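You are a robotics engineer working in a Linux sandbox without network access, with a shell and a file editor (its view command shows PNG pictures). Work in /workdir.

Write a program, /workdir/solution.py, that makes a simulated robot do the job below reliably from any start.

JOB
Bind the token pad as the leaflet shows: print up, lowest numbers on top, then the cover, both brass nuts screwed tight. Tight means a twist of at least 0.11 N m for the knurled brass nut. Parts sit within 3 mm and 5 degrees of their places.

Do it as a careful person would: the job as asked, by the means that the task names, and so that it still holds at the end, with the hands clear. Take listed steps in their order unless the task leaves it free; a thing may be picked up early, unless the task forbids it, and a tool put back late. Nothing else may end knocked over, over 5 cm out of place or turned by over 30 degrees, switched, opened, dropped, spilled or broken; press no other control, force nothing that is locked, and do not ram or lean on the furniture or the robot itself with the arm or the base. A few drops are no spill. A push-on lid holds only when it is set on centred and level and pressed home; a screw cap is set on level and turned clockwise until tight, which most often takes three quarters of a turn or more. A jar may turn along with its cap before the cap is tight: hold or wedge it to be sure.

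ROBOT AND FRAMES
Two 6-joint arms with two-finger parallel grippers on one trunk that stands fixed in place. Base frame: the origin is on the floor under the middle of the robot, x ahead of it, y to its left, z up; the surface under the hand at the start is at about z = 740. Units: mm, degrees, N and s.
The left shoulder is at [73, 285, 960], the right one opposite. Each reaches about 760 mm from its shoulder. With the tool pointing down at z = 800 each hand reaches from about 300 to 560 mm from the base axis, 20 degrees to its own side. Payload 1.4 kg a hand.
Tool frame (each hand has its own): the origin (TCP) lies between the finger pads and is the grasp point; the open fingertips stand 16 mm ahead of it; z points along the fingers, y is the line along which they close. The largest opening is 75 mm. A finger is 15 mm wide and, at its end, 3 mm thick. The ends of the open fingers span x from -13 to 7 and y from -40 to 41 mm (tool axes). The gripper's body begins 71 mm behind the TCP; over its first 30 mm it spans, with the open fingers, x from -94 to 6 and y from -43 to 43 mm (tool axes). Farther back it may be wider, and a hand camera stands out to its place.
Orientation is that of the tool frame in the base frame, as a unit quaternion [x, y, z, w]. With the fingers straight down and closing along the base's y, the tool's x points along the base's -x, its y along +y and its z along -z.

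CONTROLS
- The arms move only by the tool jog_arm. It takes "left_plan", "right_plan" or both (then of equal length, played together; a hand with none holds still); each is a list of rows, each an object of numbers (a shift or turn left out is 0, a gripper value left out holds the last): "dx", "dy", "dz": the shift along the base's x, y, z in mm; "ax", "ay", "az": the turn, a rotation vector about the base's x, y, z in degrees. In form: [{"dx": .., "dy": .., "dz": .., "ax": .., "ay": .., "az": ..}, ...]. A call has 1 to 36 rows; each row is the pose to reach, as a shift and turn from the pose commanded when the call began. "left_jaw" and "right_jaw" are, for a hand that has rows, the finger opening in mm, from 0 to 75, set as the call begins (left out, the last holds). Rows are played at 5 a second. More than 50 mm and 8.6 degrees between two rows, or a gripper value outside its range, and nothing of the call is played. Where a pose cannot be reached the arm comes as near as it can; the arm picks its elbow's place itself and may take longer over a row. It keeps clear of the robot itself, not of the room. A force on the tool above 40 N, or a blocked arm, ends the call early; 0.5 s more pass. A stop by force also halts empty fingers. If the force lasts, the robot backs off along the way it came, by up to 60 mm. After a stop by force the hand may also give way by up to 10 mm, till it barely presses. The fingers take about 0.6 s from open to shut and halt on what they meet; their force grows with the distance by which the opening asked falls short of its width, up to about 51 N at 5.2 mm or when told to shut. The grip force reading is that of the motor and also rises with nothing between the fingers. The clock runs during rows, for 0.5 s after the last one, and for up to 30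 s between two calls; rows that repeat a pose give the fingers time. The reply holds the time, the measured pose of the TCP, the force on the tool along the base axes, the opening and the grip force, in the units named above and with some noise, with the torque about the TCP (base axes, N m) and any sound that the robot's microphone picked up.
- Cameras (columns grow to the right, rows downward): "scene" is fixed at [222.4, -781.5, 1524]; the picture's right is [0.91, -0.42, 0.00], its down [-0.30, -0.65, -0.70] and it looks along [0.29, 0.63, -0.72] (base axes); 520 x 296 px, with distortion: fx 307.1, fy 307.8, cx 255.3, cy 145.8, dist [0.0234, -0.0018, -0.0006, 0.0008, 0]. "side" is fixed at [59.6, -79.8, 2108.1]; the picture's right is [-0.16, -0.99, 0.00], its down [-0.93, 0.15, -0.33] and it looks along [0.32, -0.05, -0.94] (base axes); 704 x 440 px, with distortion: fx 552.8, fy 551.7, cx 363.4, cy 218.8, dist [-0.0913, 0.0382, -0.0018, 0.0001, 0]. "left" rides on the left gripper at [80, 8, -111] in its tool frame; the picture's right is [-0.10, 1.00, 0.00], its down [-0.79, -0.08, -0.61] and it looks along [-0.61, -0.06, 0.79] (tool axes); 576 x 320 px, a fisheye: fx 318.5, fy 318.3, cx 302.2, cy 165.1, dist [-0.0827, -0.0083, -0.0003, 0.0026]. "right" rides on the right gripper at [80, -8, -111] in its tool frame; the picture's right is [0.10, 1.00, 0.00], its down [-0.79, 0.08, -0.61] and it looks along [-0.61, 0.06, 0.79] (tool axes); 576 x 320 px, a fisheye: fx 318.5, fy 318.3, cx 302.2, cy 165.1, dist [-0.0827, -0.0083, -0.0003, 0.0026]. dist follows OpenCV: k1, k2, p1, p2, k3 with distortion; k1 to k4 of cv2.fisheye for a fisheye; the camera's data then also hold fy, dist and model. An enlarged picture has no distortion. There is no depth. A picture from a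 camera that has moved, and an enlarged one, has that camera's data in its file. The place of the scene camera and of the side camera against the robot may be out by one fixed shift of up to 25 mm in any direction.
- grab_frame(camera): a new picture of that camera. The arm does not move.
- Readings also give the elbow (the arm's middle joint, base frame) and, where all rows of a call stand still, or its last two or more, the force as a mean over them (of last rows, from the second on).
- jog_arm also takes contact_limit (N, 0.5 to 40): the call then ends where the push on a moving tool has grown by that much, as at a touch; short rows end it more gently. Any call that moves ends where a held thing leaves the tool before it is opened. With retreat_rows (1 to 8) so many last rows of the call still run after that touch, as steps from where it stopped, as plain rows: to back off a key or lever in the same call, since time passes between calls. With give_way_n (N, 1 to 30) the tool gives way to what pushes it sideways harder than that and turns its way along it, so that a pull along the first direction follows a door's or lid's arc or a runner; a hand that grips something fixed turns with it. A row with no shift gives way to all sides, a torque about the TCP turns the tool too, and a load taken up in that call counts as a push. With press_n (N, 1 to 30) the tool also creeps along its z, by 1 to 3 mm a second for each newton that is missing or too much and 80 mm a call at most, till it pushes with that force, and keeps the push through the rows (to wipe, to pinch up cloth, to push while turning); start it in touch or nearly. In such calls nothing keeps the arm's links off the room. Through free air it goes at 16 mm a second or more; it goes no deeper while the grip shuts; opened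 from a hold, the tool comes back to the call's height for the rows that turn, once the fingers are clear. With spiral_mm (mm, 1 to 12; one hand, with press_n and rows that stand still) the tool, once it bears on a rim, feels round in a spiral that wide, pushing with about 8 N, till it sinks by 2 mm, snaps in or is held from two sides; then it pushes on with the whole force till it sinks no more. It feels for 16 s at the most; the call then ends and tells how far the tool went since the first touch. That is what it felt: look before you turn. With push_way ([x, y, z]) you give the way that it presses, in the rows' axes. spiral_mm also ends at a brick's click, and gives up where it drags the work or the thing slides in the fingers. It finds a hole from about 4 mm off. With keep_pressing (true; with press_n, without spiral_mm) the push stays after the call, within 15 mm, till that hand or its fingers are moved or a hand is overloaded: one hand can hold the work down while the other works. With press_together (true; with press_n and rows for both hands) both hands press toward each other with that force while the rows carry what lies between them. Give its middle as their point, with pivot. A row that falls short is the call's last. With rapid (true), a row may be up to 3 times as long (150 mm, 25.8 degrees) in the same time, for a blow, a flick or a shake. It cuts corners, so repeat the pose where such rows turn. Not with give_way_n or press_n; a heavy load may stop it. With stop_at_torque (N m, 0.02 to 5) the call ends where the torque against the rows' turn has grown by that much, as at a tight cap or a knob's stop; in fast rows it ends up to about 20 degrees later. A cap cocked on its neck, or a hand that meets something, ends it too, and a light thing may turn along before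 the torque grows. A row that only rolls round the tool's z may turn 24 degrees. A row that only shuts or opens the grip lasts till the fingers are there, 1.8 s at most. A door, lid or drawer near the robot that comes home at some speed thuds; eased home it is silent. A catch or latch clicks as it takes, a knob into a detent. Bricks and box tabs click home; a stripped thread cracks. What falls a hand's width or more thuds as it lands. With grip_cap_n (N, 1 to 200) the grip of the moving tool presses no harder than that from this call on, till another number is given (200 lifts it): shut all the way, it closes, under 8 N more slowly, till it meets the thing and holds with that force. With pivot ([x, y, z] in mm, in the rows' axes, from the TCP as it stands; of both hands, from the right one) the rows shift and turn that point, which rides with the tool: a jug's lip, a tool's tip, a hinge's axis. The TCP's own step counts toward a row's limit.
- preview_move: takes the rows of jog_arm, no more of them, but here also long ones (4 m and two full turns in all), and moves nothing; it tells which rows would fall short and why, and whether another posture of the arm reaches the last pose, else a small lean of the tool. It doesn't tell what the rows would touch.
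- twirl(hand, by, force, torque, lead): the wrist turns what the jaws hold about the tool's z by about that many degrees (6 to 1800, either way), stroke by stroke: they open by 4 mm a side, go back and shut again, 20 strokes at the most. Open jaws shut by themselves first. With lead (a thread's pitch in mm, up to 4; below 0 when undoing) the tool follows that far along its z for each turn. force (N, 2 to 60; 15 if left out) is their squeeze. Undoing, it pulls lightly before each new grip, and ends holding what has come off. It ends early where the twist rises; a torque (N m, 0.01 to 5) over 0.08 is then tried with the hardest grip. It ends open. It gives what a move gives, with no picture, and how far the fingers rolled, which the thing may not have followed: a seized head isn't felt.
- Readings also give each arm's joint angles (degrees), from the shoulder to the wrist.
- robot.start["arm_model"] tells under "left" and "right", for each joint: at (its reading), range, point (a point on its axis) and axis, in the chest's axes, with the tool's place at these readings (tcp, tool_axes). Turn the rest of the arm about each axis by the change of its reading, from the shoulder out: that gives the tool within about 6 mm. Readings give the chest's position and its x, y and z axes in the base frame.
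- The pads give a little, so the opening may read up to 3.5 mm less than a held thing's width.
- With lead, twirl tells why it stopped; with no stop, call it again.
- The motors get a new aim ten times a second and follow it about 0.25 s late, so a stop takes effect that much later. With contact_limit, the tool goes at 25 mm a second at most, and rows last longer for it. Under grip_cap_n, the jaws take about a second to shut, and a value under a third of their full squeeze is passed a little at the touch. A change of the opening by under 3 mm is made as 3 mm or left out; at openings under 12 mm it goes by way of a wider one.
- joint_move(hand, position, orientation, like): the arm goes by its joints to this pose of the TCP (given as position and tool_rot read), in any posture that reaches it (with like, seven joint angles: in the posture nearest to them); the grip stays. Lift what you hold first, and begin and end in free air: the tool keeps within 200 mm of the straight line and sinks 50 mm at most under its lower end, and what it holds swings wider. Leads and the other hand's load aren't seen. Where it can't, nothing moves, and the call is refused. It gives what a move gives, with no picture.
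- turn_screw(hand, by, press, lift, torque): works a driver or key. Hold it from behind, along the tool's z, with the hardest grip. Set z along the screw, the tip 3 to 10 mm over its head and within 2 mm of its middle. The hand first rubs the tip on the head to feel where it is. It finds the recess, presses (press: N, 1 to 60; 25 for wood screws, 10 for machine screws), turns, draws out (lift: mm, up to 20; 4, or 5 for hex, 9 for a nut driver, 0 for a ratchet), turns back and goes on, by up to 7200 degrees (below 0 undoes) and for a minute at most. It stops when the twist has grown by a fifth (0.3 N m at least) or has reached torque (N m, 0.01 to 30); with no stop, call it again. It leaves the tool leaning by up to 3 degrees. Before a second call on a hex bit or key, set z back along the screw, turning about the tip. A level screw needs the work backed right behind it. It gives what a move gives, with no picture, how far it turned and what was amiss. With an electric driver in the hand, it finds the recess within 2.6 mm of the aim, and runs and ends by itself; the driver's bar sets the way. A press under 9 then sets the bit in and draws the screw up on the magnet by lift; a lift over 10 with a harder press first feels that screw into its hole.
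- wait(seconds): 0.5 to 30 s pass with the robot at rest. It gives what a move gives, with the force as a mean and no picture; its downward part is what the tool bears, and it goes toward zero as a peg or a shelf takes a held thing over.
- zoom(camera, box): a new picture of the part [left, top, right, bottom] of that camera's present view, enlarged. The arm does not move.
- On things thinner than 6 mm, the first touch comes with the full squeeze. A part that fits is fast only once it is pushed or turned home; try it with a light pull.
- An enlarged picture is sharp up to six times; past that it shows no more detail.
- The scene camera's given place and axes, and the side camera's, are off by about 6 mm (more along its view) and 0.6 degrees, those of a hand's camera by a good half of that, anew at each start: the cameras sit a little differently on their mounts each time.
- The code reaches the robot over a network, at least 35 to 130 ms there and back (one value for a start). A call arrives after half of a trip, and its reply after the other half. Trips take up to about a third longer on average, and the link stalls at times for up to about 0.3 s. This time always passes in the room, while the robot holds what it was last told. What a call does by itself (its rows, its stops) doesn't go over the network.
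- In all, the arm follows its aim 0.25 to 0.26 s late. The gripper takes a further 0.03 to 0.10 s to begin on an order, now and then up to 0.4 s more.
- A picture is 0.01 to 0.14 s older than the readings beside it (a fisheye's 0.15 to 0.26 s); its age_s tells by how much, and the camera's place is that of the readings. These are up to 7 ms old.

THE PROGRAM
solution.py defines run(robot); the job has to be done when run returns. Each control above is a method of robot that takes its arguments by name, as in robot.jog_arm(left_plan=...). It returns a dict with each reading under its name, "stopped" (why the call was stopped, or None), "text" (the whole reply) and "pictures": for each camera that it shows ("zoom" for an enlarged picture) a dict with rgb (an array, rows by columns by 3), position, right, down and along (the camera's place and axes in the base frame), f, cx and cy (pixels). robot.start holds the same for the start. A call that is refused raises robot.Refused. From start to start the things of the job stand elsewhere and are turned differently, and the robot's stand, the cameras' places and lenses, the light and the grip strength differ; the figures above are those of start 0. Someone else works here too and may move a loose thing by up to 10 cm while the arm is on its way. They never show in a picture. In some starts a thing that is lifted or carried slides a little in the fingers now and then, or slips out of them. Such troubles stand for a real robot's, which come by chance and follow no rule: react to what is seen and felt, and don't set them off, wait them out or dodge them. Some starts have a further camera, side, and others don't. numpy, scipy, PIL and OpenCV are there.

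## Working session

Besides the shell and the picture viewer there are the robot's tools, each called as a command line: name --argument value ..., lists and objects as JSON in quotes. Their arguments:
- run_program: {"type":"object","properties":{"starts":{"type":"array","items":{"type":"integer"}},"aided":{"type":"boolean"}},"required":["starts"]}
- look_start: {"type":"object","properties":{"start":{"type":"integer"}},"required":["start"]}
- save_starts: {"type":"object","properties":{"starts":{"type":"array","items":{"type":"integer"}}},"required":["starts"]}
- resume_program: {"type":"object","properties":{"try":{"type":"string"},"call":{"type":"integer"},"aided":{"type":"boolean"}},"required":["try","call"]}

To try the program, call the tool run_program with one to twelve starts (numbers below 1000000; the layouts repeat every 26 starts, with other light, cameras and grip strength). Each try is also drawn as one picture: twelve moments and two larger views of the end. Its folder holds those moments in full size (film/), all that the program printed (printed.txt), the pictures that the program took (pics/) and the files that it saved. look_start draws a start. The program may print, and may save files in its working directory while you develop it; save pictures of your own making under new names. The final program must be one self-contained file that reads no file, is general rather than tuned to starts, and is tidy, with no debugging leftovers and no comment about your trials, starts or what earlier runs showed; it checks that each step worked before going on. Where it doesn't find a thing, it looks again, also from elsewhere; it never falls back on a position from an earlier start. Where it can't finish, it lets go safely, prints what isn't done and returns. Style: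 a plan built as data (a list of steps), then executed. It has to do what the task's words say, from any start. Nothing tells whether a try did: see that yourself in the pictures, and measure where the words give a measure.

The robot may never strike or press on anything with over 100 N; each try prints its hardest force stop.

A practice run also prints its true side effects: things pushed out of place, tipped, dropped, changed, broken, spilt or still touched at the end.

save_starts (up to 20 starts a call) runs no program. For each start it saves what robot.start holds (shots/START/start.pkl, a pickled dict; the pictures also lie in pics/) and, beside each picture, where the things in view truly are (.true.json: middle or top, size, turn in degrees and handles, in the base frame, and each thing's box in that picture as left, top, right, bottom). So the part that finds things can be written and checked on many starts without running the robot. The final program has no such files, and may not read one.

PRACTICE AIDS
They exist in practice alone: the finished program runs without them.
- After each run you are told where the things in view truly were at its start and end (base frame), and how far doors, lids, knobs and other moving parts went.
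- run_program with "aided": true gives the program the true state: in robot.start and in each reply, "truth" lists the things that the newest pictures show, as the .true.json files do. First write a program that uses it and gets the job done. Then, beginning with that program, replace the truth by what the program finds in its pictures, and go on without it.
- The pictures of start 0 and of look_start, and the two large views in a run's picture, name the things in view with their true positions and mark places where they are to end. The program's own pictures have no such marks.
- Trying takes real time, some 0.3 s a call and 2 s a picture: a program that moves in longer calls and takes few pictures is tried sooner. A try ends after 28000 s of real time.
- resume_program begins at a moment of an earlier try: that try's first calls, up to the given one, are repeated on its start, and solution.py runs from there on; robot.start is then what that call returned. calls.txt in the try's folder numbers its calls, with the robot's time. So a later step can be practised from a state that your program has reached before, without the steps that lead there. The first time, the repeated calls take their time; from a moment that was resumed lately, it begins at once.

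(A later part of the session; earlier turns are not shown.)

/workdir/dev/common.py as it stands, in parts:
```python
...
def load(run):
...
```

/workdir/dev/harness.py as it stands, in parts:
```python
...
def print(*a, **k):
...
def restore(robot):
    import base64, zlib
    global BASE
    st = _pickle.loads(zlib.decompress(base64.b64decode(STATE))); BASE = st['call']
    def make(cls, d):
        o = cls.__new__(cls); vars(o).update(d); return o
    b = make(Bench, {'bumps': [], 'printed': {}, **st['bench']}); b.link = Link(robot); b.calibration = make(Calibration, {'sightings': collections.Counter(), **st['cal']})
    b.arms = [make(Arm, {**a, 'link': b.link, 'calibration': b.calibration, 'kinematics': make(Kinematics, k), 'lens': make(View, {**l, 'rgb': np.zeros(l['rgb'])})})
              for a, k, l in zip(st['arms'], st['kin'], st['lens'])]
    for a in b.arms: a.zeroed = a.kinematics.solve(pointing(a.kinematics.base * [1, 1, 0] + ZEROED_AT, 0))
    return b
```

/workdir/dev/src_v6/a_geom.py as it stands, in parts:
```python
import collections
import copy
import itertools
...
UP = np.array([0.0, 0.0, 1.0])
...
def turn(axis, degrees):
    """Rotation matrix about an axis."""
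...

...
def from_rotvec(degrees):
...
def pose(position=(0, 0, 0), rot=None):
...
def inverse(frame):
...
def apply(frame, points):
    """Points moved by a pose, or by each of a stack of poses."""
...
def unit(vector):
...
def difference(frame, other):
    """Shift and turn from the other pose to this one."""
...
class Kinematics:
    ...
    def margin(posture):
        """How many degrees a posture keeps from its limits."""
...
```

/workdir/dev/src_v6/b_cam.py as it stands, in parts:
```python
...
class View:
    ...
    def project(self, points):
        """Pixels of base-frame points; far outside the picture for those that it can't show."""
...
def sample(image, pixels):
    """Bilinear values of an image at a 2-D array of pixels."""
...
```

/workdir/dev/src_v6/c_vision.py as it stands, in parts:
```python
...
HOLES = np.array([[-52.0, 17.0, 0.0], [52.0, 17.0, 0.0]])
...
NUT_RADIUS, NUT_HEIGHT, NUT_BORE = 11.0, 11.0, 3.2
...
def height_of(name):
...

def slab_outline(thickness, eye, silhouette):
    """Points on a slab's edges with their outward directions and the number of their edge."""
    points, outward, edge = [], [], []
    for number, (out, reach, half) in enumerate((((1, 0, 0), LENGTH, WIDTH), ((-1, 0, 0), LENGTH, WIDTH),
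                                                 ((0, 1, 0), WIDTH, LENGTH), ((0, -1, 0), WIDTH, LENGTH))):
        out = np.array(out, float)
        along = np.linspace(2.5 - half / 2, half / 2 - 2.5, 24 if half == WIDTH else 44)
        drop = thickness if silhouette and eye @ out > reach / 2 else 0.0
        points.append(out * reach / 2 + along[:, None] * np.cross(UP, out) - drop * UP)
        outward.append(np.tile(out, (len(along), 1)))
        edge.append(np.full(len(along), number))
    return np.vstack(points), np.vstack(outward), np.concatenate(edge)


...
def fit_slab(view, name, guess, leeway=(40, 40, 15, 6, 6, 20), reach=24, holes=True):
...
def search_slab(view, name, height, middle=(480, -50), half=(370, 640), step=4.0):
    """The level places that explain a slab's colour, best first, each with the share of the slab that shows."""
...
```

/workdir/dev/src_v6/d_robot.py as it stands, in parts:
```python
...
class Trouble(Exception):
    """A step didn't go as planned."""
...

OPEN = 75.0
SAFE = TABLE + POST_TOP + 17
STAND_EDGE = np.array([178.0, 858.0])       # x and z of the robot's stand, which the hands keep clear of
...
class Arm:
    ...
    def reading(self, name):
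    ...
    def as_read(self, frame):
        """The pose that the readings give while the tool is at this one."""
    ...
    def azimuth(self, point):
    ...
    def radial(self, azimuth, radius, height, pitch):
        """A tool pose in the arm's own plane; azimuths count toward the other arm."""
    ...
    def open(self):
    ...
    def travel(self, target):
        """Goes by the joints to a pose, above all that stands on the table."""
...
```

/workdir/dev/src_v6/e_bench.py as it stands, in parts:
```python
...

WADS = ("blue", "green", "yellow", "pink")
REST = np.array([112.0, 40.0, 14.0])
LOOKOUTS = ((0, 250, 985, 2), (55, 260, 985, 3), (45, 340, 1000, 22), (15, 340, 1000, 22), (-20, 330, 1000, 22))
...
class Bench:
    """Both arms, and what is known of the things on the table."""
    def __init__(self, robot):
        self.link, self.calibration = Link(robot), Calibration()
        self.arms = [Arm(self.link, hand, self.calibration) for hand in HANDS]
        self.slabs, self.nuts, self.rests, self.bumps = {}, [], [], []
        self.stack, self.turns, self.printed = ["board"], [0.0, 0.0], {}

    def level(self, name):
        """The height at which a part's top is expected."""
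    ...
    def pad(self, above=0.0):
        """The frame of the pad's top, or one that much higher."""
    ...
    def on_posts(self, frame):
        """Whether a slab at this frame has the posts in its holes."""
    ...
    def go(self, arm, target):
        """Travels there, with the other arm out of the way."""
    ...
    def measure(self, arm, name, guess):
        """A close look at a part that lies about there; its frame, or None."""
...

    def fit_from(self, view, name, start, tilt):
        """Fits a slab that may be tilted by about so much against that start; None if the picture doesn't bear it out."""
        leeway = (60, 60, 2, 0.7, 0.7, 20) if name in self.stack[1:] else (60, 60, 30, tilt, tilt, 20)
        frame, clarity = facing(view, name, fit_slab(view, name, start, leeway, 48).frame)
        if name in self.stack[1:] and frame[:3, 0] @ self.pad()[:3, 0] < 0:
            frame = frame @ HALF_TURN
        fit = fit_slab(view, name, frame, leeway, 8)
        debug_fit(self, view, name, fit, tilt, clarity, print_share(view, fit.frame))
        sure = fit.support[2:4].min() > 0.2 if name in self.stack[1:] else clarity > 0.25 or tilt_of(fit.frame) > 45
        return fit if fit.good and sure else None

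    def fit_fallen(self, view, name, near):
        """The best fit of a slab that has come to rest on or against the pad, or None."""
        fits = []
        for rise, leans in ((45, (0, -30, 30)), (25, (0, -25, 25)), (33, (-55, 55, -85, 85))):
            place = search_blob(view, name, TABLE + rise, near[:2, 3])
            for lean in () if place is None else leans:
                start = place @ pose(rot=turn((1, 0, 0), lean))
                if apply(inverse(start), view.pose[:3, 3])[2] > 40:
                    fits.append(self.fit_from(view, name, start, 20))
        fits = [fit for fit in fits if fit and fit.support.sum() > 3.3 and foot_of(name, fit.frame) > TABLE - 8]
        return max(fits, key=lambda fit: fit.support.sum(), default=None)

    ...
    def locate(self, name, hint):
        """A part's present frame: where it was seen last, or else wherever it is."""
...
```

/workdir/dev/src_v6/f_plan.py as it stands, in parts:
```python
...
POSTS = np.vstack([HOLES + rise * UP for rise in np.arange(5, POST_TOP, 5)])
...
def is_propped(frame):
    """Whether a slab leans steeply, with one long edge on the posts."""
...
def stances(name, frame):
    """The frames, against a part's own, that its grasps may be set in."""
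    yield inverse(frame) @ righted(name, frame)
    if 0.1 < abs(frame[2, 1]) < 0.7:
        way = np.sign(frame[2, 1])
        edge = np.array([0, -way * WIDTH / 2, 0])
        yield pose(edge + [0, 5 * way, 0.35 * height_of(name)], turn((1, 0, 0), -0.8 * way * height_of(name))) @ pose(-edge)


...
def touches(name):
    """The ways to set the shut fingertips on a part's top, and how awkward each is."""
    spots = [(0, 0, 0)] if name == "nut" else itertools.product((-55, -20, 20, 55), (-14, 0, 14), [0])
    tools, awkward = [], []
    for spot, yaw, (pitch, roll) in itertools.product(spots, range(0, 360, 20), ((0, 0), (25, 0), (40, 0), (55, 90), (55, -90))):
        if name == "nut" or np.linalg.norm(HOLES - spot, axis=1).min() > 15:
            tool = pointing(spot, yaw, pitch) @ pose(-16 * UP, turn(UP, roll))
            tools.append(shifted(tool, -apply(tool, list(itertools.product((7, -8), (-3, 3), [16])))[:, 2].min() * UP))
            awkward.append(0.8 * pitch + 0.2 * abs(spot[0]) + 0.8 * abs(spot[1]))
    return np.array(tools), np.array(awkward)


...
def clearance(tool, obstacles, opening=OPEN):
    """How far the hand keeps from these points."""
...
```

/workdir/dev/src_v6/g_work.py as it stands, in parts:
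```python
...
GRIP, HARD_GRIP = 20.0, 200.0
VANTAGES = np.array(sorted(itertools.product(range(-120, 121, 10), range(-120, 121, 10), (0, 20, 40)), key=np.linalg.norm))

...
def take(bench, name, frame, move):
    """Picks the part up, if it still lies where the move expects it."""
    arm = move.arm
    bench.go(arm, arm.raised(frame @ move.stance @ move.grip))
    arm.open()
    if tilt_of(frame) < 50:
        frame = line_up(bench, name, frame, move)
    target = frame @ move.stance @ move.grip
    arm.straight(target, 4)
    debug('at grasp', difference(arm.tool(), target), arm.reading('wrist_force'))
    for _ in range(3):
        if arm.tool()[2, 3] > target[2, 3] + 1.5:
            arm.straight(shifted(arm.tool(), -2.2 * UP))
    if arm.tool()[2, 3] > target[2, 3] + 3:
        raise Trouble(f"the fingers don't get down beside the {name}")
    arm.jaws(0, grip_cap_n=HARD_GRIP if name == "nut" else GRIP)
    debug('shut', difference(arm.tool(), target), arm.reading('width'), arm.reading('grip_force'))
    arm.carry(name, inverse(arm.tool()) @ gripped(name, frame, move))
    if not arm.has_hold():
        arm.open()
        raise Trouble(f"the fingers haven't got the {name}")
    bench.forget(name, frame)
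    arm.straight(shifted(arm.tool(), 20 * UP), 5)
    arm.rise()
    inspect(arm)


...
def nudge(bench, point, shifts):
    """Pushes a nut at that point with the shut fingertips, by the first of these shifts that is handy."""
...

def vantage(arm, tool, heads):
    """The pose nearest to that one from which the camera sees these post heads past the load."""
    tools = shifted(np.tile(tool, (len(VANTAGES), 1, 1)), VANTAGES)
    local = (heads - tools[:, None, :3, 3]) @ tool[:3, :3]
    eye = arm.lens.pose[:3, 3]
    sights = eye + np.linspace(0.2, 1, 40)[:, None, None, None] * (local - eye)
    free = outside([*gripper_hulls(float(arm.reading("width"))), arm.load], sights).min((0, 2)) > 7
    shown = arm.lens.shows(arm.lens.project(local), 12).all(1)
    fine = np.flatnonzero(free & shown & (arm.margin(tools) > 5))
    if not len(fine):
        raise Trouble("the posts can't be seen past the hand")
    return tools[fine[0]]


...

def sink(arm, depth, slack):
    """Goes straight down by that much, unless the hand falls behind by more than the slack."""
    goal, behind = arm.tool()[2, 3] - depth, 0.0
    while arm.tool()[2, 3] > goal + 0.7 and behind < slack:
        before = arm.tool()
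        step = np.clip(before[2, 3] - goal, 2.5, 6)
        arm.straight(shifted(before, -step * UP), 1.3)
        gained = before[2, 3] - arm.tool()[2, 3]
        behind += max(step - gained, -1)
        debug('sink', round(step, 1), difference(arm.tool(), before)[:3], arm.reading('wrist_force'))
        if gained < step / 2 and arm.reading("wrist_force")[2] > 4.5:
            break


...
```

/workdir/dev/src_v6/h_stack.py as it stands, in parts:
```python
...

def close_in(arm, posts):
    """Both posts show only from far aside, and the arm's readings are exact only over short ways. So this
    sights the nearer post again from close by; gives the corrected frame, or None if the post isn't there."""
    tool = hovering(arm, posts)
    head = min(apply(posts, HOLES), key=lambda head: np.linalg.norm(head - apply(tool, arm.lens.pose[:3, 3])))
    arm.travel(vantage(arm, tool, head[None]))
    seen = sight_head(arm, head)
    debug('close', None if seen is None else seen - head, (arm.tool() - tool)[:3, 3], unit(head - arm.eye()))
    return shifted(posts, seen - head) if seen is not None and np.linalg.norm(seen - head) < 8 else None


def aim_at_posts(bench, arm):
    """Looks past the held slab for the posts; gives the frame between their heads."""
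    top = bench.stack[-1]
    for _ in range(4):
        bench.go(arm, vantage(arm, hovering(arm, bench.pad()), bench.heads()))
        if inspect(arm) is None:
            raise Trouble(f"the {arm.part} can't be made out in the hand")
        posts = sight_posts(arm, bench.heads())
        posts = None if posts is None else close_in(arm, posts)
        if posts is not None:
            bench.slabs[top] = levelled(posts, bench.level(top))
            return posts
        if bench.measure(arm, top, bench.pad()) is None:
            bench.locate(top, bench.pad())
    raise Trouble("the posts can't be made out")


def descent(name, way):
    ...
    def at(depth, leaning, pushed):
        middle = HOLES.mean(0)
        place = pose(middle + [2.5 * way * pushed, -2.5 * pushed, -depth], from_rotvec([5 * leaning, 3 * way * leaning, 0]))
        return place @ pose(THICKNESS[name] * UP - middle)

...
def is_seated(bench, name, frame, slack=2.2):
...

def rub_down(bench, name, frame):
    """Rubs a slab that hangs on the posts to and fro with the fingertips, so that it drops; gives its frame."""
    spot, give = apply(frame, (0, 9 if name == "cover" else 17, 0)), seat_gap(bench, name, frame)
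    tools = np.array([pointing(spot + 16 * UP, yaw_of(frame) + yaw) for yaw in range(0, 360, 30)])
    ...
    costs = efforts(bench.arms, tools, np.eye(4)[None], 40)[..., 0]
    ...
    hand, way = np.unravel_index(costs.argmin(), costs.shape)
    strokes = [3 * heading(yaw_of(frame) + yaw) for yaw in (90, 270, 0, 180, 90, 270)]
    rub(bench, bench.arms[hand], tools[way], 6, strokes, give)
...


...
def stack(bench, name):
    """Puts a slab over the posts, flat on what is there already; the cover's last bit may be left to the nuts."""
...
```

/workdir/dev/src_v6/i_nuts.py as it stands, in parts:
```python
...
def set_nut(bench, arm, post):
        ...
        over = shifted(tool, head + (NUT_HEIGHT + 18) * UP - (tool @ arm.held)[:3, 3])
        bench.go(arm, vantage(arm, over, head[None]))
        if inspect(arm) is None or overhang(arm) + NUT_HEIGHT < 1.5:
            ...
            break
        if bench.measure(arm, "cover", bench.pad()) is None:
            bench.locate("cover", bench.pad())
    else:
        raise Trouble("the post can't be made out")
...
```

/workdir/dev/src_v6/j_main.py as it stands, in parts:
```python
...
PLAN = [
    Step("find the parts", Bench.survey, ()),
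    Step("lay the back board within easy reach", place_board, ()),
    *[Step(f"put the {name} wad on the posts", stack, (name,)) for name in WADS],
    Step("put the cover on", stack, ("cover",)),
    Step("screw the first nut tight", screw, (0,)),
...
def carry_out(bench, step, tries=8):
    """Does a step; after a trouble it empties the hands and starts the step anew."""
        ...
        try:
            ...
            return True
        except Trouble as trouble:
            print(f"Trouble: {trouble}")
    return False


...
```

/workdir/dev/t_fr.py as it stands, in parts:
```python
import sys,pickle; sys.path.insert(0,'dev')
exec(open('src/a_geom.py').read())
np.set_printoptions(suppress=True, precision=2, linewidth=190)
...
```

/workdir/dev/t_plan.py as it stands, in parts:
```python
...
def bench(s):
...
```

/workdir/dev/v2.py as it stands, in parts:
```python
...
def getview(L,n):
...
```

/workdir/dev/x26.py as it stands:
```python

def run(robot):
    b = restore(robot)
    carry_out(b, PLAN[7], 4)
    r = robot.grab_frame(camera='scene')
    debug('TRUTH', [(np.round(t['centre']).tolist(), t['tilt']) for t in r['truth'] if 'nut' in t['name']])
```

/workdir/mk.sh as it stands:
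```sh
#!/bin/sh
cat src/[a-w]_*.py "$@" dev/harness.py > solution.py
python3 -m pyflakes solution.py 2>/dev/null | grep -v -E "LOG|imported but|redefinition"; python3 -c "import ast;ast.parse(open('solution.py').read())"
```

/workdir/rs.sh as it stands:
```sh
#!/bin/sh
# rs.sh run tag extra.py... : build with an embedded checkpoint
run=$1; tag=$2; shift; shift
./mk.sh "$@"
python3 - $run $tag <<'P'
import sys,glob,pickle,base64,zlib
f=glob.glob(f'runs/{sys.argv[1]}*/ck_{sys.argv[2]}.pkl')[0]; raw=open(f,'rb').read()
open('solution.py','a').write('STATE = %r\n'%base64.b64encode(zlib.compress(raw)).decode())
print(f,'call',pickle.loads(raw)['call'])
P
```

View /workdir/dev/t.png

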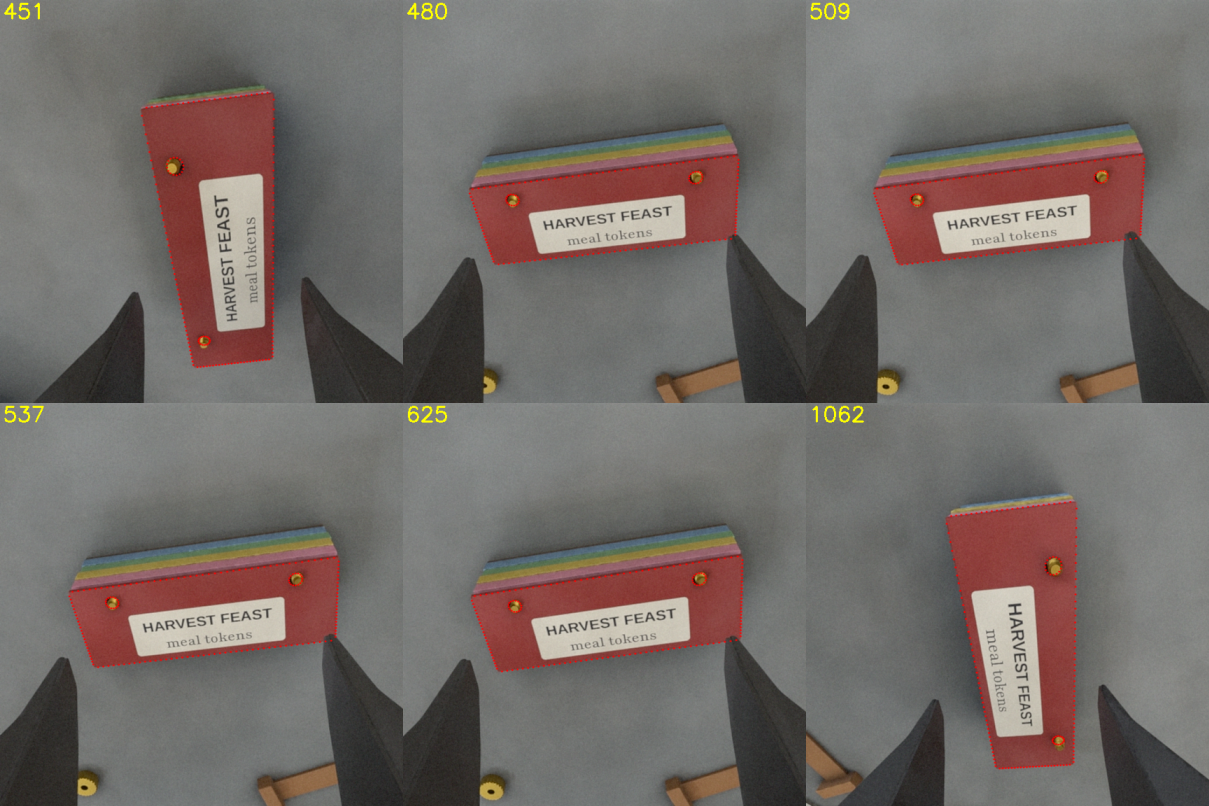

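```bash
cd /workdir && cp -r src dev/src_v7 && cat dev/x25.py dev/x26.py; python3 - <<'E'
from dev.sub import sub
sub('src/g_work.py',
('''def vantage(arm, tool, heads):
    """The pose nearest to that one from which the camera sees these post heads past the load."""
''','''def vantage(bench, arm, tool, heads):
    """A pose near that one from which the camera sees these post heads past the load. If it can be helped,
    no nut lies behind them, and the camera hasn't looked from there in vain."""
'''),
('''    fine = np.flatnonzero(free & shown & (arm.margin(tools) > 5))
    if not len(fine):
        raise Trouble("the posts can't be seen past the hand")
    return tools[fine[0]]
''','''    costs = np.where(free & shown & (arm.margin(tools) > 5), np.linalg.norm(VANTAGES, axis=1), np.inf)
    if not np.isfinite(costs).any():
        raise Trouble("the posts can't be seen past the hand")
    eyes = apply(tool, eye) + VANTAGES
    for nut in bench.nuts:
        aside = np.cross(apply(nut, -NUT_HEIGHT / 2 * UP) - heads, unit(heads - eyes[:, None]))
        costs += 8 * np.maximum(24 - np.linalg.norm(aside, axis=2).min(1), 0)
    for spot in bench.blind_spots:
        costs += 25 * (np.linalg.norm(eyes - spot, axis=1) < 22)
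    return tools[costs.argmin()]
'''),
('''VANTAGES = np.array(sorted(itertools.product(range(-120, 121, 10), range(-120, 121, 10), (0, 20, 40)), key=np.linalg.norm))''',
 '''VANTAGES = np.array(list(itertools.product(range(-120, 121, 10), range(-120, 121, 10), (0, 20, 40))))'''))
sub('src/e_bench.py',('''        self.slabs, self.nuts, self.rests, self.bumps = {}, [], [], []
''','''        self.slabs, self.nuts, self.rests, self.bumps, self.blind_spots = {}, [], [], [], []
'''))
sub('src/h_stack.py',
('def close_in(arm, posts):','def close_in(bench, arm, posts):'),
('arm.travel(vantage(arm, tool, head[None]))','arm.travel(vantage(bench, arm, tool, head[None]))'),
('bench.go(arm, vantage(arm, hovering','bench.go(arm, vantage(bench, arm, hovering'),
('else close_in(arm, posts)','else close_in(bench, arm, posts)'),
('''        if bench.measure(arm, top, bench.pad()) is None:
            bench.locate(top, bench.pad())
''','''        recheck_pad(bench, arm)
'''),
('def rub_down(bench, name, frame):','def rub_down(bench, name, frame, length):'),
('strokes = [3 * heading','strokes = [length * heading'),
('''    for _ in range(3):
        if bench.on_posts(frame) and not is_propped(frame) and not is_seated(bench, name, frame):
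            frame = rub_down(bench, name, frame)''','''    for length in (3, 7, 12):
        if bench.on_posts(frame) and not is_propped(frame) and not is_seated(bench, name, frame):
            frame = rub_down(bench, name, frame, length)'''))
sub('src/i_nuts.py',
('vantage(arm, over','vantage(bench, arm, over'),
('''        if bench.measure(arm, "cover", bench.pad()) is None:
            bench.locate("cover", bench.pad())
''','''        recheck_pad(bench, arm)
'''))
sub('src/g_work.py',('''def sink(arm, depth, slack):''','''def recheck_pad(bench, arm):
    """After the posts didn't show where they should: either the pad has moved, or this is no place to look from."""
    top, eye, heads = bench.stack[-1], arm.eye(), bench.heads()
    if bench.measure(arm, top, bench.pad()) is None:
        bench.locate(top, bench.pad())
    if abs(bench.heads() - heads).max() < 7:
        bench.blind_spots.append(eye)


def sink(arm, depth, slack):'''))
sub('dev/harness.py',("{'bumps': [], ","{'bumps': [], 'blind_spots': [], "))
open('dev/x27.py','w').write('''
def run(robot):
    b = restore(robot)
    b.slabs['cover'] = b.pad(3)
    carry_out(b, PLAN[6], 1)
''')
E
./rs.sh 064_start58 pink5 dev/x27.py; sed -n '449,453p' runs/064_start58/calls.txt | cut -c1-120
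```

```text
def run(robot):
    b = restore(robot)
    b.note(NAME, levelled(b.pad(), 750))
    carry_out(b, PLAN[STEP], 4)

def run(robot):
    b = restore(robot)
    carry_out(b, PLAN[7], 4)
    r = robot.grab_frame(camera='scene')
    debug('TRUTH', [(np.round(t['centre']).tolist(), t['tilt']) for t in r['truth'] if 'nut' in t['name']])
runs/064_start58/ck_pink5.pkl call 345
449 790.3 s wait
450 791.4 s wait
451 791.5 s zoom
452 799.5 s jog_arm
453 801.1 s jog_arm
```

```bash
cd /workdir && python3 - <<'E'
from dev.sub import sub
sub('src/g_work.py',('''    top, eye, heads = bench.stack[-1], arm.eye(), bench.heads()
    if bench.measure(arm, top, bench.pad()) is None:
        bench.locate(top, bench.pad())
    if abs(bench.heads() - heads).max() < 7:
        bench.blind_spots.append(eye)
''','''    bench.blind_spots.append(arm.eye())
    if bench.measure(arm, bench.stack[-1], bench.pad()) is None:
        bench.locate(bench.stack[-1], bench.pad())
'''))
E
./rs.sh 064_start58 pink5 dev/x27.py
```

```text
runs/064_start58/ck_pink5.pkl call 345
```

resume_program --try "064_start58" --call 450

```text
start 58: the program ran to its end; ended at 909 s after 66 calls; force stops 0; side effects: none; picture: runs/065_start58/film.png
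truly, at the start (base frame, mm): back board middle [480.0, -13.0, 767.0], turned 172.0 degrees; blue token wad middle [525.0, 298.0, 745.0], turned -128.0 degrees; green token wad middle [345.0, -125.0, 745.0], turned -98.0 degrees; yellow token wad middle [348.0, 117.0, 745.0], turned -135.0 degrees; pink token wad middle [599.0, -290.0, 745.0], turned -52.0 degrees; red pad cover middle [634.0, 21.0, 755.0], turned -103.0 degrees; knurled brass nut middle [570.0, 187.0, 745.0], turned -154.0 degrees; knurled brass nut middle [509.0, -147.0, 745.0], turned 101.0 degrees; cover rest middle [634.0, 21.0, 747.0], turned -103.0 degrees
truly, at the end (base frame, mm): back board middle [428.0, 47.0, 767.0], turned 59.0 degrees; blue token wad middle [428.0, 47.0, 749.0], turned 59.0 degrees; green token wad middle [429.0, 47.0, 759.0], turned 59.0 degrees; yellow token wad middle [428.0, 47.0, 769.0], turned 59.0 degrees; pink token wad middle [428.0, 47.0, 779.0], turned 59.0 degrees; red pad cover middle [428.0, 47.0, 785.0], turned 59.0 degrees; knurled brass nut middle [570.0, 187.0, 745.0], turned -154.0 degrees; knurled brass nut middle [509.0, -147.0, 745.0], turned 101.0 degrees; cover rest middle [634.0, 21.0, 747.0], turned -103.0 degrees; leaflet middle [797.0, 17.0, 873.0], turned -89.0 degrees
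real 175 calls 66
```

```bash
cd /workdir && grep -E "rub|drag|seat" runs/065_start58/dbg.txt | cut -c1-140; cat > dev/x28.py <<'E'

def run(robot):
    b = restore(robot)
    for step in PLAN[2:4]:
        carry_out(b, step, 2)
E
./rs.sh 064_start62 back1 dev/x28.py
```

```text
3 seat cover [3.15 3.29] 3.877239585975592 True
7 rub [ 0.25  0.21 -0.4  -0.15 -0.06  0.12] [-1.   1.2  4. ]
10 drag [-2.57  1.55  0.  ] [-3.1   1.2   0.68] [ 2.8 -1.8  3.6]
16 drag [ 2.57 -1.55  0.  ] [ 2.92 -2.31 -0.37] [-3.5  2.   7.9]
18 drag [1.55 2.57 0.  ] [ 2.3   3.91 -0.07] [-2.7  0.2  6.8]
19 drag [-1.55 -2.57  0.  ] [-1.34 -2.98 -0.08] [-2.2  1.5  6.5]
23 drag [-2.57  1.55  0.  ] [-2.53  2.49  0.39] [ 3.2 -1.7  4.4]
27 drag [ 2.57 -1.55  0.  ] [ 2.72 -2.12 -0.23] [-2.2  1.4  5.6]
33 seat cover [3.22 3.26] 3.8678466583844426 True
37 rub [ 1.98 -0.77 -0.2  -0.18 -0.22  0.12] [ 4.3 -2.5  4.7]
40 drag [-6.    3.61  0.  ] [-7.15  2.67  0.55] [ 5.1 -3.1  2.5]
46 drag [ 6.   -3.61  0.  ] [ 4.36 -2.55 -0.94] [-3.8  2.7  5.7]
47 drag [3.61 6.   0.  ] [16.19  0.53 -0.61] [-4.   1.6  2.3]
50 drag [-3.61 -6.    0.  ] [ -3.18 -10.79  -0.44] [5.3 0.9 4.3]
54 drag [-6.    3.61  0.  ] [-11.87   2.16  -0.03] [ 3.  -1.2  3.2]
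59 drag [ 6.   -3.61  0.  ] [ 1.97 -2.33 -0.55] [-3.3  4.6  4.7]
65 seat cover [0.2 0.7] 0.49697173413402423 True
65 seat cover [0.2 0.7] 0.49697173413402423 True
runs/064_start62/ck_back1.pkl call 115
```

resume_program --try "064_start62" --call 115

```text
start 62: the program ran to its end; ended at 287 s after 83 calls; force stops 0; side effects: none; picture: runs/066_start62/film.png
truly, at the start (base frame, mm): back board middle [576.0, -226.0, 767.0], turned -127.0 degrees; blue token wad middle [321.0, 37.0, 745.0], turned -40.0 degrees; green token wad middle [324.0, -187.0, 745.0], turned 150.0 degrees; yellow token wad middle [274.0, 238.0, 745.0], turned -125.0 degrees; pink token wad middle [368.0, -422.0, 745.0], turned -163.0 degrees; red pad cover middle [555.0, 58.0, 755.0], turned -93.0 degrees; knurled brass nut middle [481.0, -26.0, 745.0], turned -72.0 degrees; knurled brass nut middle [482.0, -250.0, 745.0], turned 176.0 degrees; cover rest middle [555.0, 58.0, 747.0], turned -93.0 degrees
truly, at the end (base frame, mm): back board middle [433.0, -145.0, 767.0], turned 141.0 degrees; blue token wad middle [434.0, -145.0, 749.0], turned 141.0 degrees; green token wad middle [434.0, -145.0, 759.0], turned 141.0 degrees; yellow token wad middle [274.0, 238.0, 745.0], turned -125.0 degrees; pink token wad middle [368.0, -422.0, 745.0], turned -163.0 degrees; red pad cover middle [555.0, 58.0, 755.0], turned -93.0 degrees; knurled brass nut middle [481.0, -26.0, 745.0], turned -72.0 degrees; knurled brass nut middle [482.0, -250.0, 745.0], turned 176.0 degrees; cover rest middle [555.0, 58.0, 747.0], turned -93.0 degrees; leaflet middle [817.0, -59.0, 873.0], turned -87.0 degrees
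real 149 calls 83
```

```bash
cd /workdir && python3 - <<'E'
from dev.sub import sub
sub('src/h_stack.py',('(0, 9 if name == "cover" else 17, 0)','(0, (12 if name == "cover" else 20) - length, 0)'),('for length in (3, 7, 12):','for length in (3, 7, 9):'))
E
cd dev && cat > t_numbers.py <<'E'
from v2 import *
import glob, os
rows=[]; seen=set()
for d in sorted(glob.glob('/workdir/runs/0[3-6]*_start*'), reverse=True):
    run=os.path.basename(d); s=int(run.split('start')[1])
    if run[:3] not in ('038','040','047','055','064') or s in seen: continue
    try: L=load(run)
    except Exception as e: continue
    best={}
    for n,(a,k,r) in enumerate(L):
        for name,F in r.get('fits',[]):
            if name in ('blue','green','yellow','pink') and r['view']['width']<60: best[name]=(n,F)
    if len(best)<4: continue
    row=[]
    try:
        for name in ('blue','green','yellow','pink'):
            n,F=best[name]; v=getview(L,n)
            g=np.stack([*np.meshgrid(np.arange(-34,34,0.5),np.arange(24,9,-0.5)),np.zeros((30,136))],-1)
            row.append(sample(v.rgb,v.project(apply(v.pose@F,g)))[:,:,::-1].astype(np.uint8))
    except Exception as e: continue
    lab=np.zeros((30,60,3),np.uint8); cv2.putText(lab,f'{s}/{s%26}',(2,20),0,0.5,(255,255,255),1)
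    rows.append(np.hstack([lab]+row)); seen.add(s)
print(len(rows), sorted(set(range(26))-{s%26 for s in seen}))
if len(rows)%2: rows.append(rows[0]*0)
h=len(rows)//2
cv2.imwrite('t.png',np.hstack([np.vstack(rows[:h]),np.vstack(rows[h:])]))
E
python3 t_numbers.py
```

```text
picture count differs 205 0
picture count differs 189 0
picture count differs 198 0
picture count differs 190 0
picture count differs 219 0
picture count differs 201 0
picture count differs 187 0
picture count differs 219 0
picture count differs 207 0
picture count differs 204 0
picture count differs 288 0
picture count differs 189 0
picture count differs 102 0
picture count differs 192 0
picture count differs 184 0
picture count differs 193 0
picture count differs 182 0
picture count differs 183 0
picture count differs 189 0
picture count differs 199 0
picture count differs 177 0
picture count differs 201 0
picture count differs 173 0
picture count differs 186 0
picture count differs 180 0
picture count differs 197 0
picture count differs 208 0
picture count differs 388 0
17 [10, 18, 19, 20, 21, 22, 23, 24, 25]
```

View /workdir/dev/t.png

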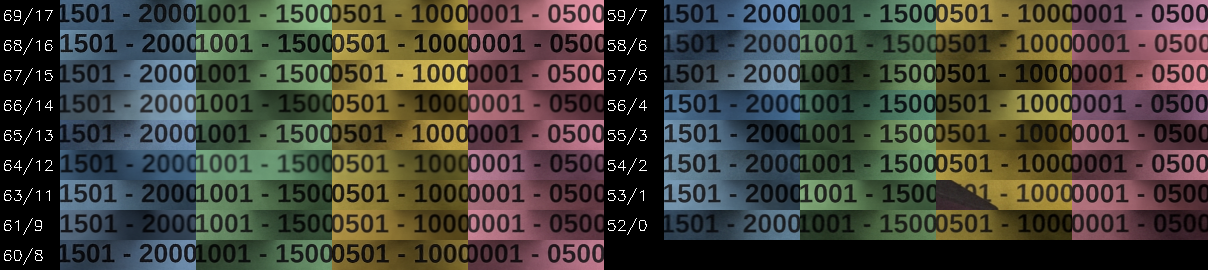

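```bash
cd /workdir && python3 - <<'E'
from dev.sub import sub
sub('src/a_geom.py',('import collections\n','''"""Binds the token pad: four wads and the cover go over the back board's posts, and two nuts are screwed tight.

The hands' cameras find the parts and calibrate the arms on the way. Every part is measured again in the
fingers and after it is let go. The steps are listed in PLAN, at the end of this file.
Units are mm, degrees, N and N m; a pose is a 4 x 4 matrix in the base frame.
"""

import collections
'''))
sub('src/e_bench.py',('WADS = ("blue", "green", "yellow", "pink")\n','''FIRST_NUMBERS = {"pink": 1, "yellow": 501, "green": 1001, "blue": 1501}
WADS = sorted(FIRST_NUMBERS, key=FIRST_NUMBERS.get, reverse=True)   # from the bottom up
'''))
sub('src/j_main.py',('''        except Trouble as trouble:
''','''        except (Trouble, ValueError, LookupError, cv2.error) as trouble:
'''),
('''def run(robot):
    bench = Bench(robot)
    for number, step in enumerate(PLAN):
        if not carry_out(bench, step):
            carry_out(bench, PLAN[-1], 2)
''','''def run(robot):
    bench = Bench(robot)
    for number, step in enumerate(PLAN):
        if not carry_out(bench, step):
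            carry_out(bench, PLAN[-1], 3)
'''))
E
cat > dev/final.py <<'E'
"""src without the development calls -> solution.py"""
import ast, glob, re
text = ''.join(open(f).read() for f in sorted(glob.glob('/workdir/src/[a-w]_*.py')))
lines = text.split('\n'); drop = set()
def is_dev(n):
    return isinstance(n, ast.Expr) and isinstance(n.value, ast.Call) and re.match(r'debug|checkpoint', getattr(n.value.func, 'id', ''))
for n in ast.walk(ast.parse(text)):
    if is_dev(n) or isinstance(n, ast.If) and not n.orelse and all(map(is_dev, n.body)):
        drop |= set(range(n.lineno - 1, n.end_lineno))
out = '\n'.join(l for i, l in enumerate(lines) if i not in drop)
tree = ast.parse(out)
open('/workdir/solution.py', 'w').write(out)
names = [n.name for n in ast.walk(tree) if isinstance(n, (ast.FunctionDef, ast.ClassDef))]
names += [t.id for n in tree.body if isinstance(n, ast.Assign) for t in ast.walk(n.targets[0]) if isinstance(t, ast.Name)]
print('unused', [n for n in names if len(re.findall(r'\b%s\b' % n, out)) < 2])
for f in ast.walk(tree):
    if isinstance(f, ast.FunctionDef):
        used = {n.id for n in ast.walk(f) if isinstance(n, ast.Name) and isinstance(n.ctx, ast.Load)}
        un = [a.arg for a in f.args.args if a.arg not in used | {'self'}] + [n.id for n in ast.walk(f) if isinstance(n, ast.Name) and isinstance(n.ctx, ast.Store) and n.id not in used | {'_'}]
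        if un: print(f.name, 'unused', un)
print('lines', out.count('\n'), 'long', [(i + 1, len(l)) for i, l in enumerate(out.split('\n')) if len(l) > 120])
E
python3 dev/final.py; python3 -m pyflakes solution.py; grep -n -E "debug|checkpoint|open\(|pickle" solution.py; grep -n -E ".{121,}" src/*.py | grep -v debug
```

```text
unused ['run']
lines 2131 long [(782, 122), (884, 125), (1145, 122), (1195, 121), (1224, 121), (1225, 123), (1284, 124), (1302, 126), (1313, 129), (1398, 126), (1647, 135), (1811, 124)]
371:def in_the_open(view, pixels, normals):
385:    return offsets, found & in_the_open(view, pixels + normals * offsets[:, None], normals)
398:    return offsets, (half > 6) & (abs(offsets) < reach - 1) & in_the_open(view, pixels, normals)
919:    def open(self):
1511:    arm.open()
1524:        arm.open()
1559:    arm.open()
1640:    arm.open()
1741:        arm.open()
src/d_robot.py:116:        return -5 < self.reading("width") - expected < (1 if self.part == "nut" else 9) and self.reading("grip_force") > 4
src/d_robot.py:218:            rows = [dict(zip(("dx", "dy", "dz", "ax", "ay", "az"), difference(self.as_read(frame), start).round(3).tolist()))
src/e_bench.py:107:        """Fits a slab that may be tilted by about so much against that start; None if the picture doesn't bear it out."""
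src/e_bench.py:158:                guesses = [place for place, share in search_slab(arm.place(view), name, self.level(name)) if share > 0.4]
src/e_bench.py:187:            tools = [arm.radial(swing - arm.side * arm.azimuth(point), np.clip(radius - 60, 230, 470), point[2] + height,
src/e_bench.py:188:                                np.clip((radius - 500) / 8, 0, 25)) for swing, height in ((0, 150), (16, 200), (-16, 175))]
src/f_plan.py:40:        yield pose(edge + [0, 5 * way, 0.35 * height_of(name)], turn((1, 0, 0), -0.8 * way * height_of(name))) @ pose(-edge)
src/f_plan.py:58:            ways = itertools.product(range(-60, 61, 20), (0, 180), (0, -14, 14, -27, 27), (-10, 0, 10, 20, 30, 38, 45), leans)
src/f_plan.py:69:    for spot, yaw, (pitch, roll) in itertools.product(spots, range(0, 360, 20), ((0, 0), (25, 0), (40, 0), (55, 90), (55, -90))):
src/f_plan.py:155:        if np.isfinite(total[hand, end, way]) and clear and (name not in bench.stack or clearance(grips[way], POSTS, 0) > 12):
src/g_work.py:208:    nudge(bench, middle + 7 * UP, [14 * way, -14 * way, *(turn(UP, yaw) @ way * 40 for yaw in (45, -45, 70, -70, 90, -90, 115, -115))])
src/h_stack.py:71:        place = pose(middle + [2.5 * way * pushed, -2.5 * pushed, -depth], from_rotvec([5 * leaning, 3 * way * leaning, 0]))
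python3.13: No module named pyflakes
```

```bash
cd /workdir && python3 - <<'E'
from dev.sub import sub
sub('src/d_robot.py',
('''        return -5 < self.reading("width") - expected < (1 if self.part == "nut" else 9) and self.reading("grip_force") > 4
''','''        excess = self.reading("width") - expected
        return -5 < excess < (1 if self.part == "nut" else 9) and self.reading("grip_force") > 4
'''),
('''            rows = [dict(zip(("dx", "dy", "dz", "ax", "ay", "az"), difference(self.as_read(frame), start).round(3).tolist()))
''','''            rows = [dict(zip(ROW_KEYS, difference(self.as_read(frame), start).round(3).tolist()))
'''),
('OPEN = 75.0\n','ROW_KEYS = ("dx", "dy", "dz", "ax", "ay", "az")\nOPEN = 75.0\n'),
('    def open(self):','    def release(self):'))
sub('src/e_bench.py',
('''"""Fits a slab that may be tilted by about so much against that start; None if the picture doesn't bear it out."""''',
 '''"""Fits a slab that may be tilted by about so much against the guess; None if the picture doesn't agree."""'''),
('def fit_from(self, view, name, start, tilt):','def fit_from(self, view, name, guess, tilt):'),
('fit_slab(view, name, start, leeway, 48)','fit_slab(view, name, guess, leeway, 48)'),
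('''                start = place @ pose(rot=turn((1, 0, 0), lean))
                if apply(inverse(start), view.pose[:3, 3])[2] > 40:
                    fits.append(self.fit_from(view, name, start, 20))''','''                guess = place @ pose(rot=turn((1, 0, 0), lean))
                if apply(inverse(guess), view.pose[:3, 3])[2] > 40:
                    fits.append(self.fit_from(view, name, guess, 20))'''),
('''                guesses = [place for place, share in search_slab(arm.place(view), name, self.level(name)) if share > 0.4]
''','''                places = search_slab(arm.place(view), name, self.level(name))
                guesses = [place for place, share in places if share > 0.4]
'''),
('''            tools = [arm.radial(swing - arm.side * arm.azimuth(point), np.clip(radius - 60, 230, 470), point[2] + height,
                                np.clip((radius - 500) / 8, 0, 25)) for swing, height in ((0, 150), (16, 200), (-16, 175))]
''','''            reach, pitch = np.clip(radius - 60, 230, 470), np.clip((radius - 500) / 8, 0, 25)
            tools = [arm.radial(swing - arm.side * arm.azimuth(point), reach, point[2] + height, pitch)
                     for swing, height in ((0, 150), (16, 200), (-16, 175))]
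'''))
sub('src/f_plan.py',
('''        way = np.sign(frame[2, 1])
''','''        way, height = np.sign(frame[2, 1]), height_of(name)
'''),
('0.35 * height_of(name)], turn((1, 0, 0), -0.8 * way * height_of(name)))','0.35 * height], turn((1, 0, 0), -0.8 * way * height))'),
('''            ways = itertools.product(range(-60, 61, 20), (0, 180), (0, -14, 14, -27, 27), (-10, 0, 10, 20, 30, 38, 45), leans)
''','''            skews, pitches = (0, -14, 14, -27, 27), (-10, 0, 10, 20, 30, 38, 45)
            ways = itertools.product(range(-60, 61, 20), (0, 180), skews, pitches, leans)
'''),
('''    tools, awkward = [], []
    for spot, yaw, (pitch, roll) in itertools.product(spots, range(0, 360, 20), ((0, 0), (25, 0), (40, 0), (55, 90), (55, -90))):
''','''    tools, awkward, slants = [], [], ((0, 0), (25, 0), (40, 0), (55, 90), (55, -90))
    for spot, yaw, (pitch, roll) in itertools.product(spots, range(0, 360, 20), slants):
'''),
('''        if np.isfinite(total[hand, end, way]) and clear and (name not in bench.stack or clearance(grips[way], POSTS, 0) > 12):
''','''        clear &= name not in bench.stack or clearance(grips[way], POSTS, 0) > 12
        if np.isfinite(total[hand, end, way]) and clear:
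'''))
sub('src/g_work.py',
('''    nudge(bench, middle + 7 * UP, [14 * way, -14 * way, *(turn(UP, yaw) @ way * 40 for yaw in (45, -45, 70, -70, 90, -90, 115, -115))])
''','''    aslant = [turn(UP, side * yaw) @ way * 40 for yaw in (45, 70, 90, 115) for side in (1, -1)]
    nudge(bench, middle + 7 * UP, [14 * way, -14 * way, *aslant])
'''))
sub('src/h_stack.py',
('''        middle = HOLES.mean(0)
        place = pose(middle + [2.5 * way * pushed, -2.5 * pushed, -depth], from_rotvec([5 * leaning, 3 * way * leaning, 0]))
''','''        middle, lean = HOLES.mean(0), from_rotvec([5 * leaning, 3 * way * leaning, 0])
        place = pose(middle + [2.5 * way * pushed, -2.5 * pushed, -depth], lean)
'''))
sub('src/c_vision.py',('def slab_outline(thickness, eye, silhouette):','def slab_outline(thickness, eye, with_sides):'),('if silhouette and eye','if with_sides and eye'))
E
sed -i 's/arm\.open()/arm.release()/; s/in_the_open/unhidden/' src/*.py dev/x*.py
python3 dev/final.py; df -h /workdir | tail -1; du -sh runs
```

```text
unused ['run']
lines 2138 long []
/dev/vda        252G  4.3G   77G   6% /
2.8G	runs
```

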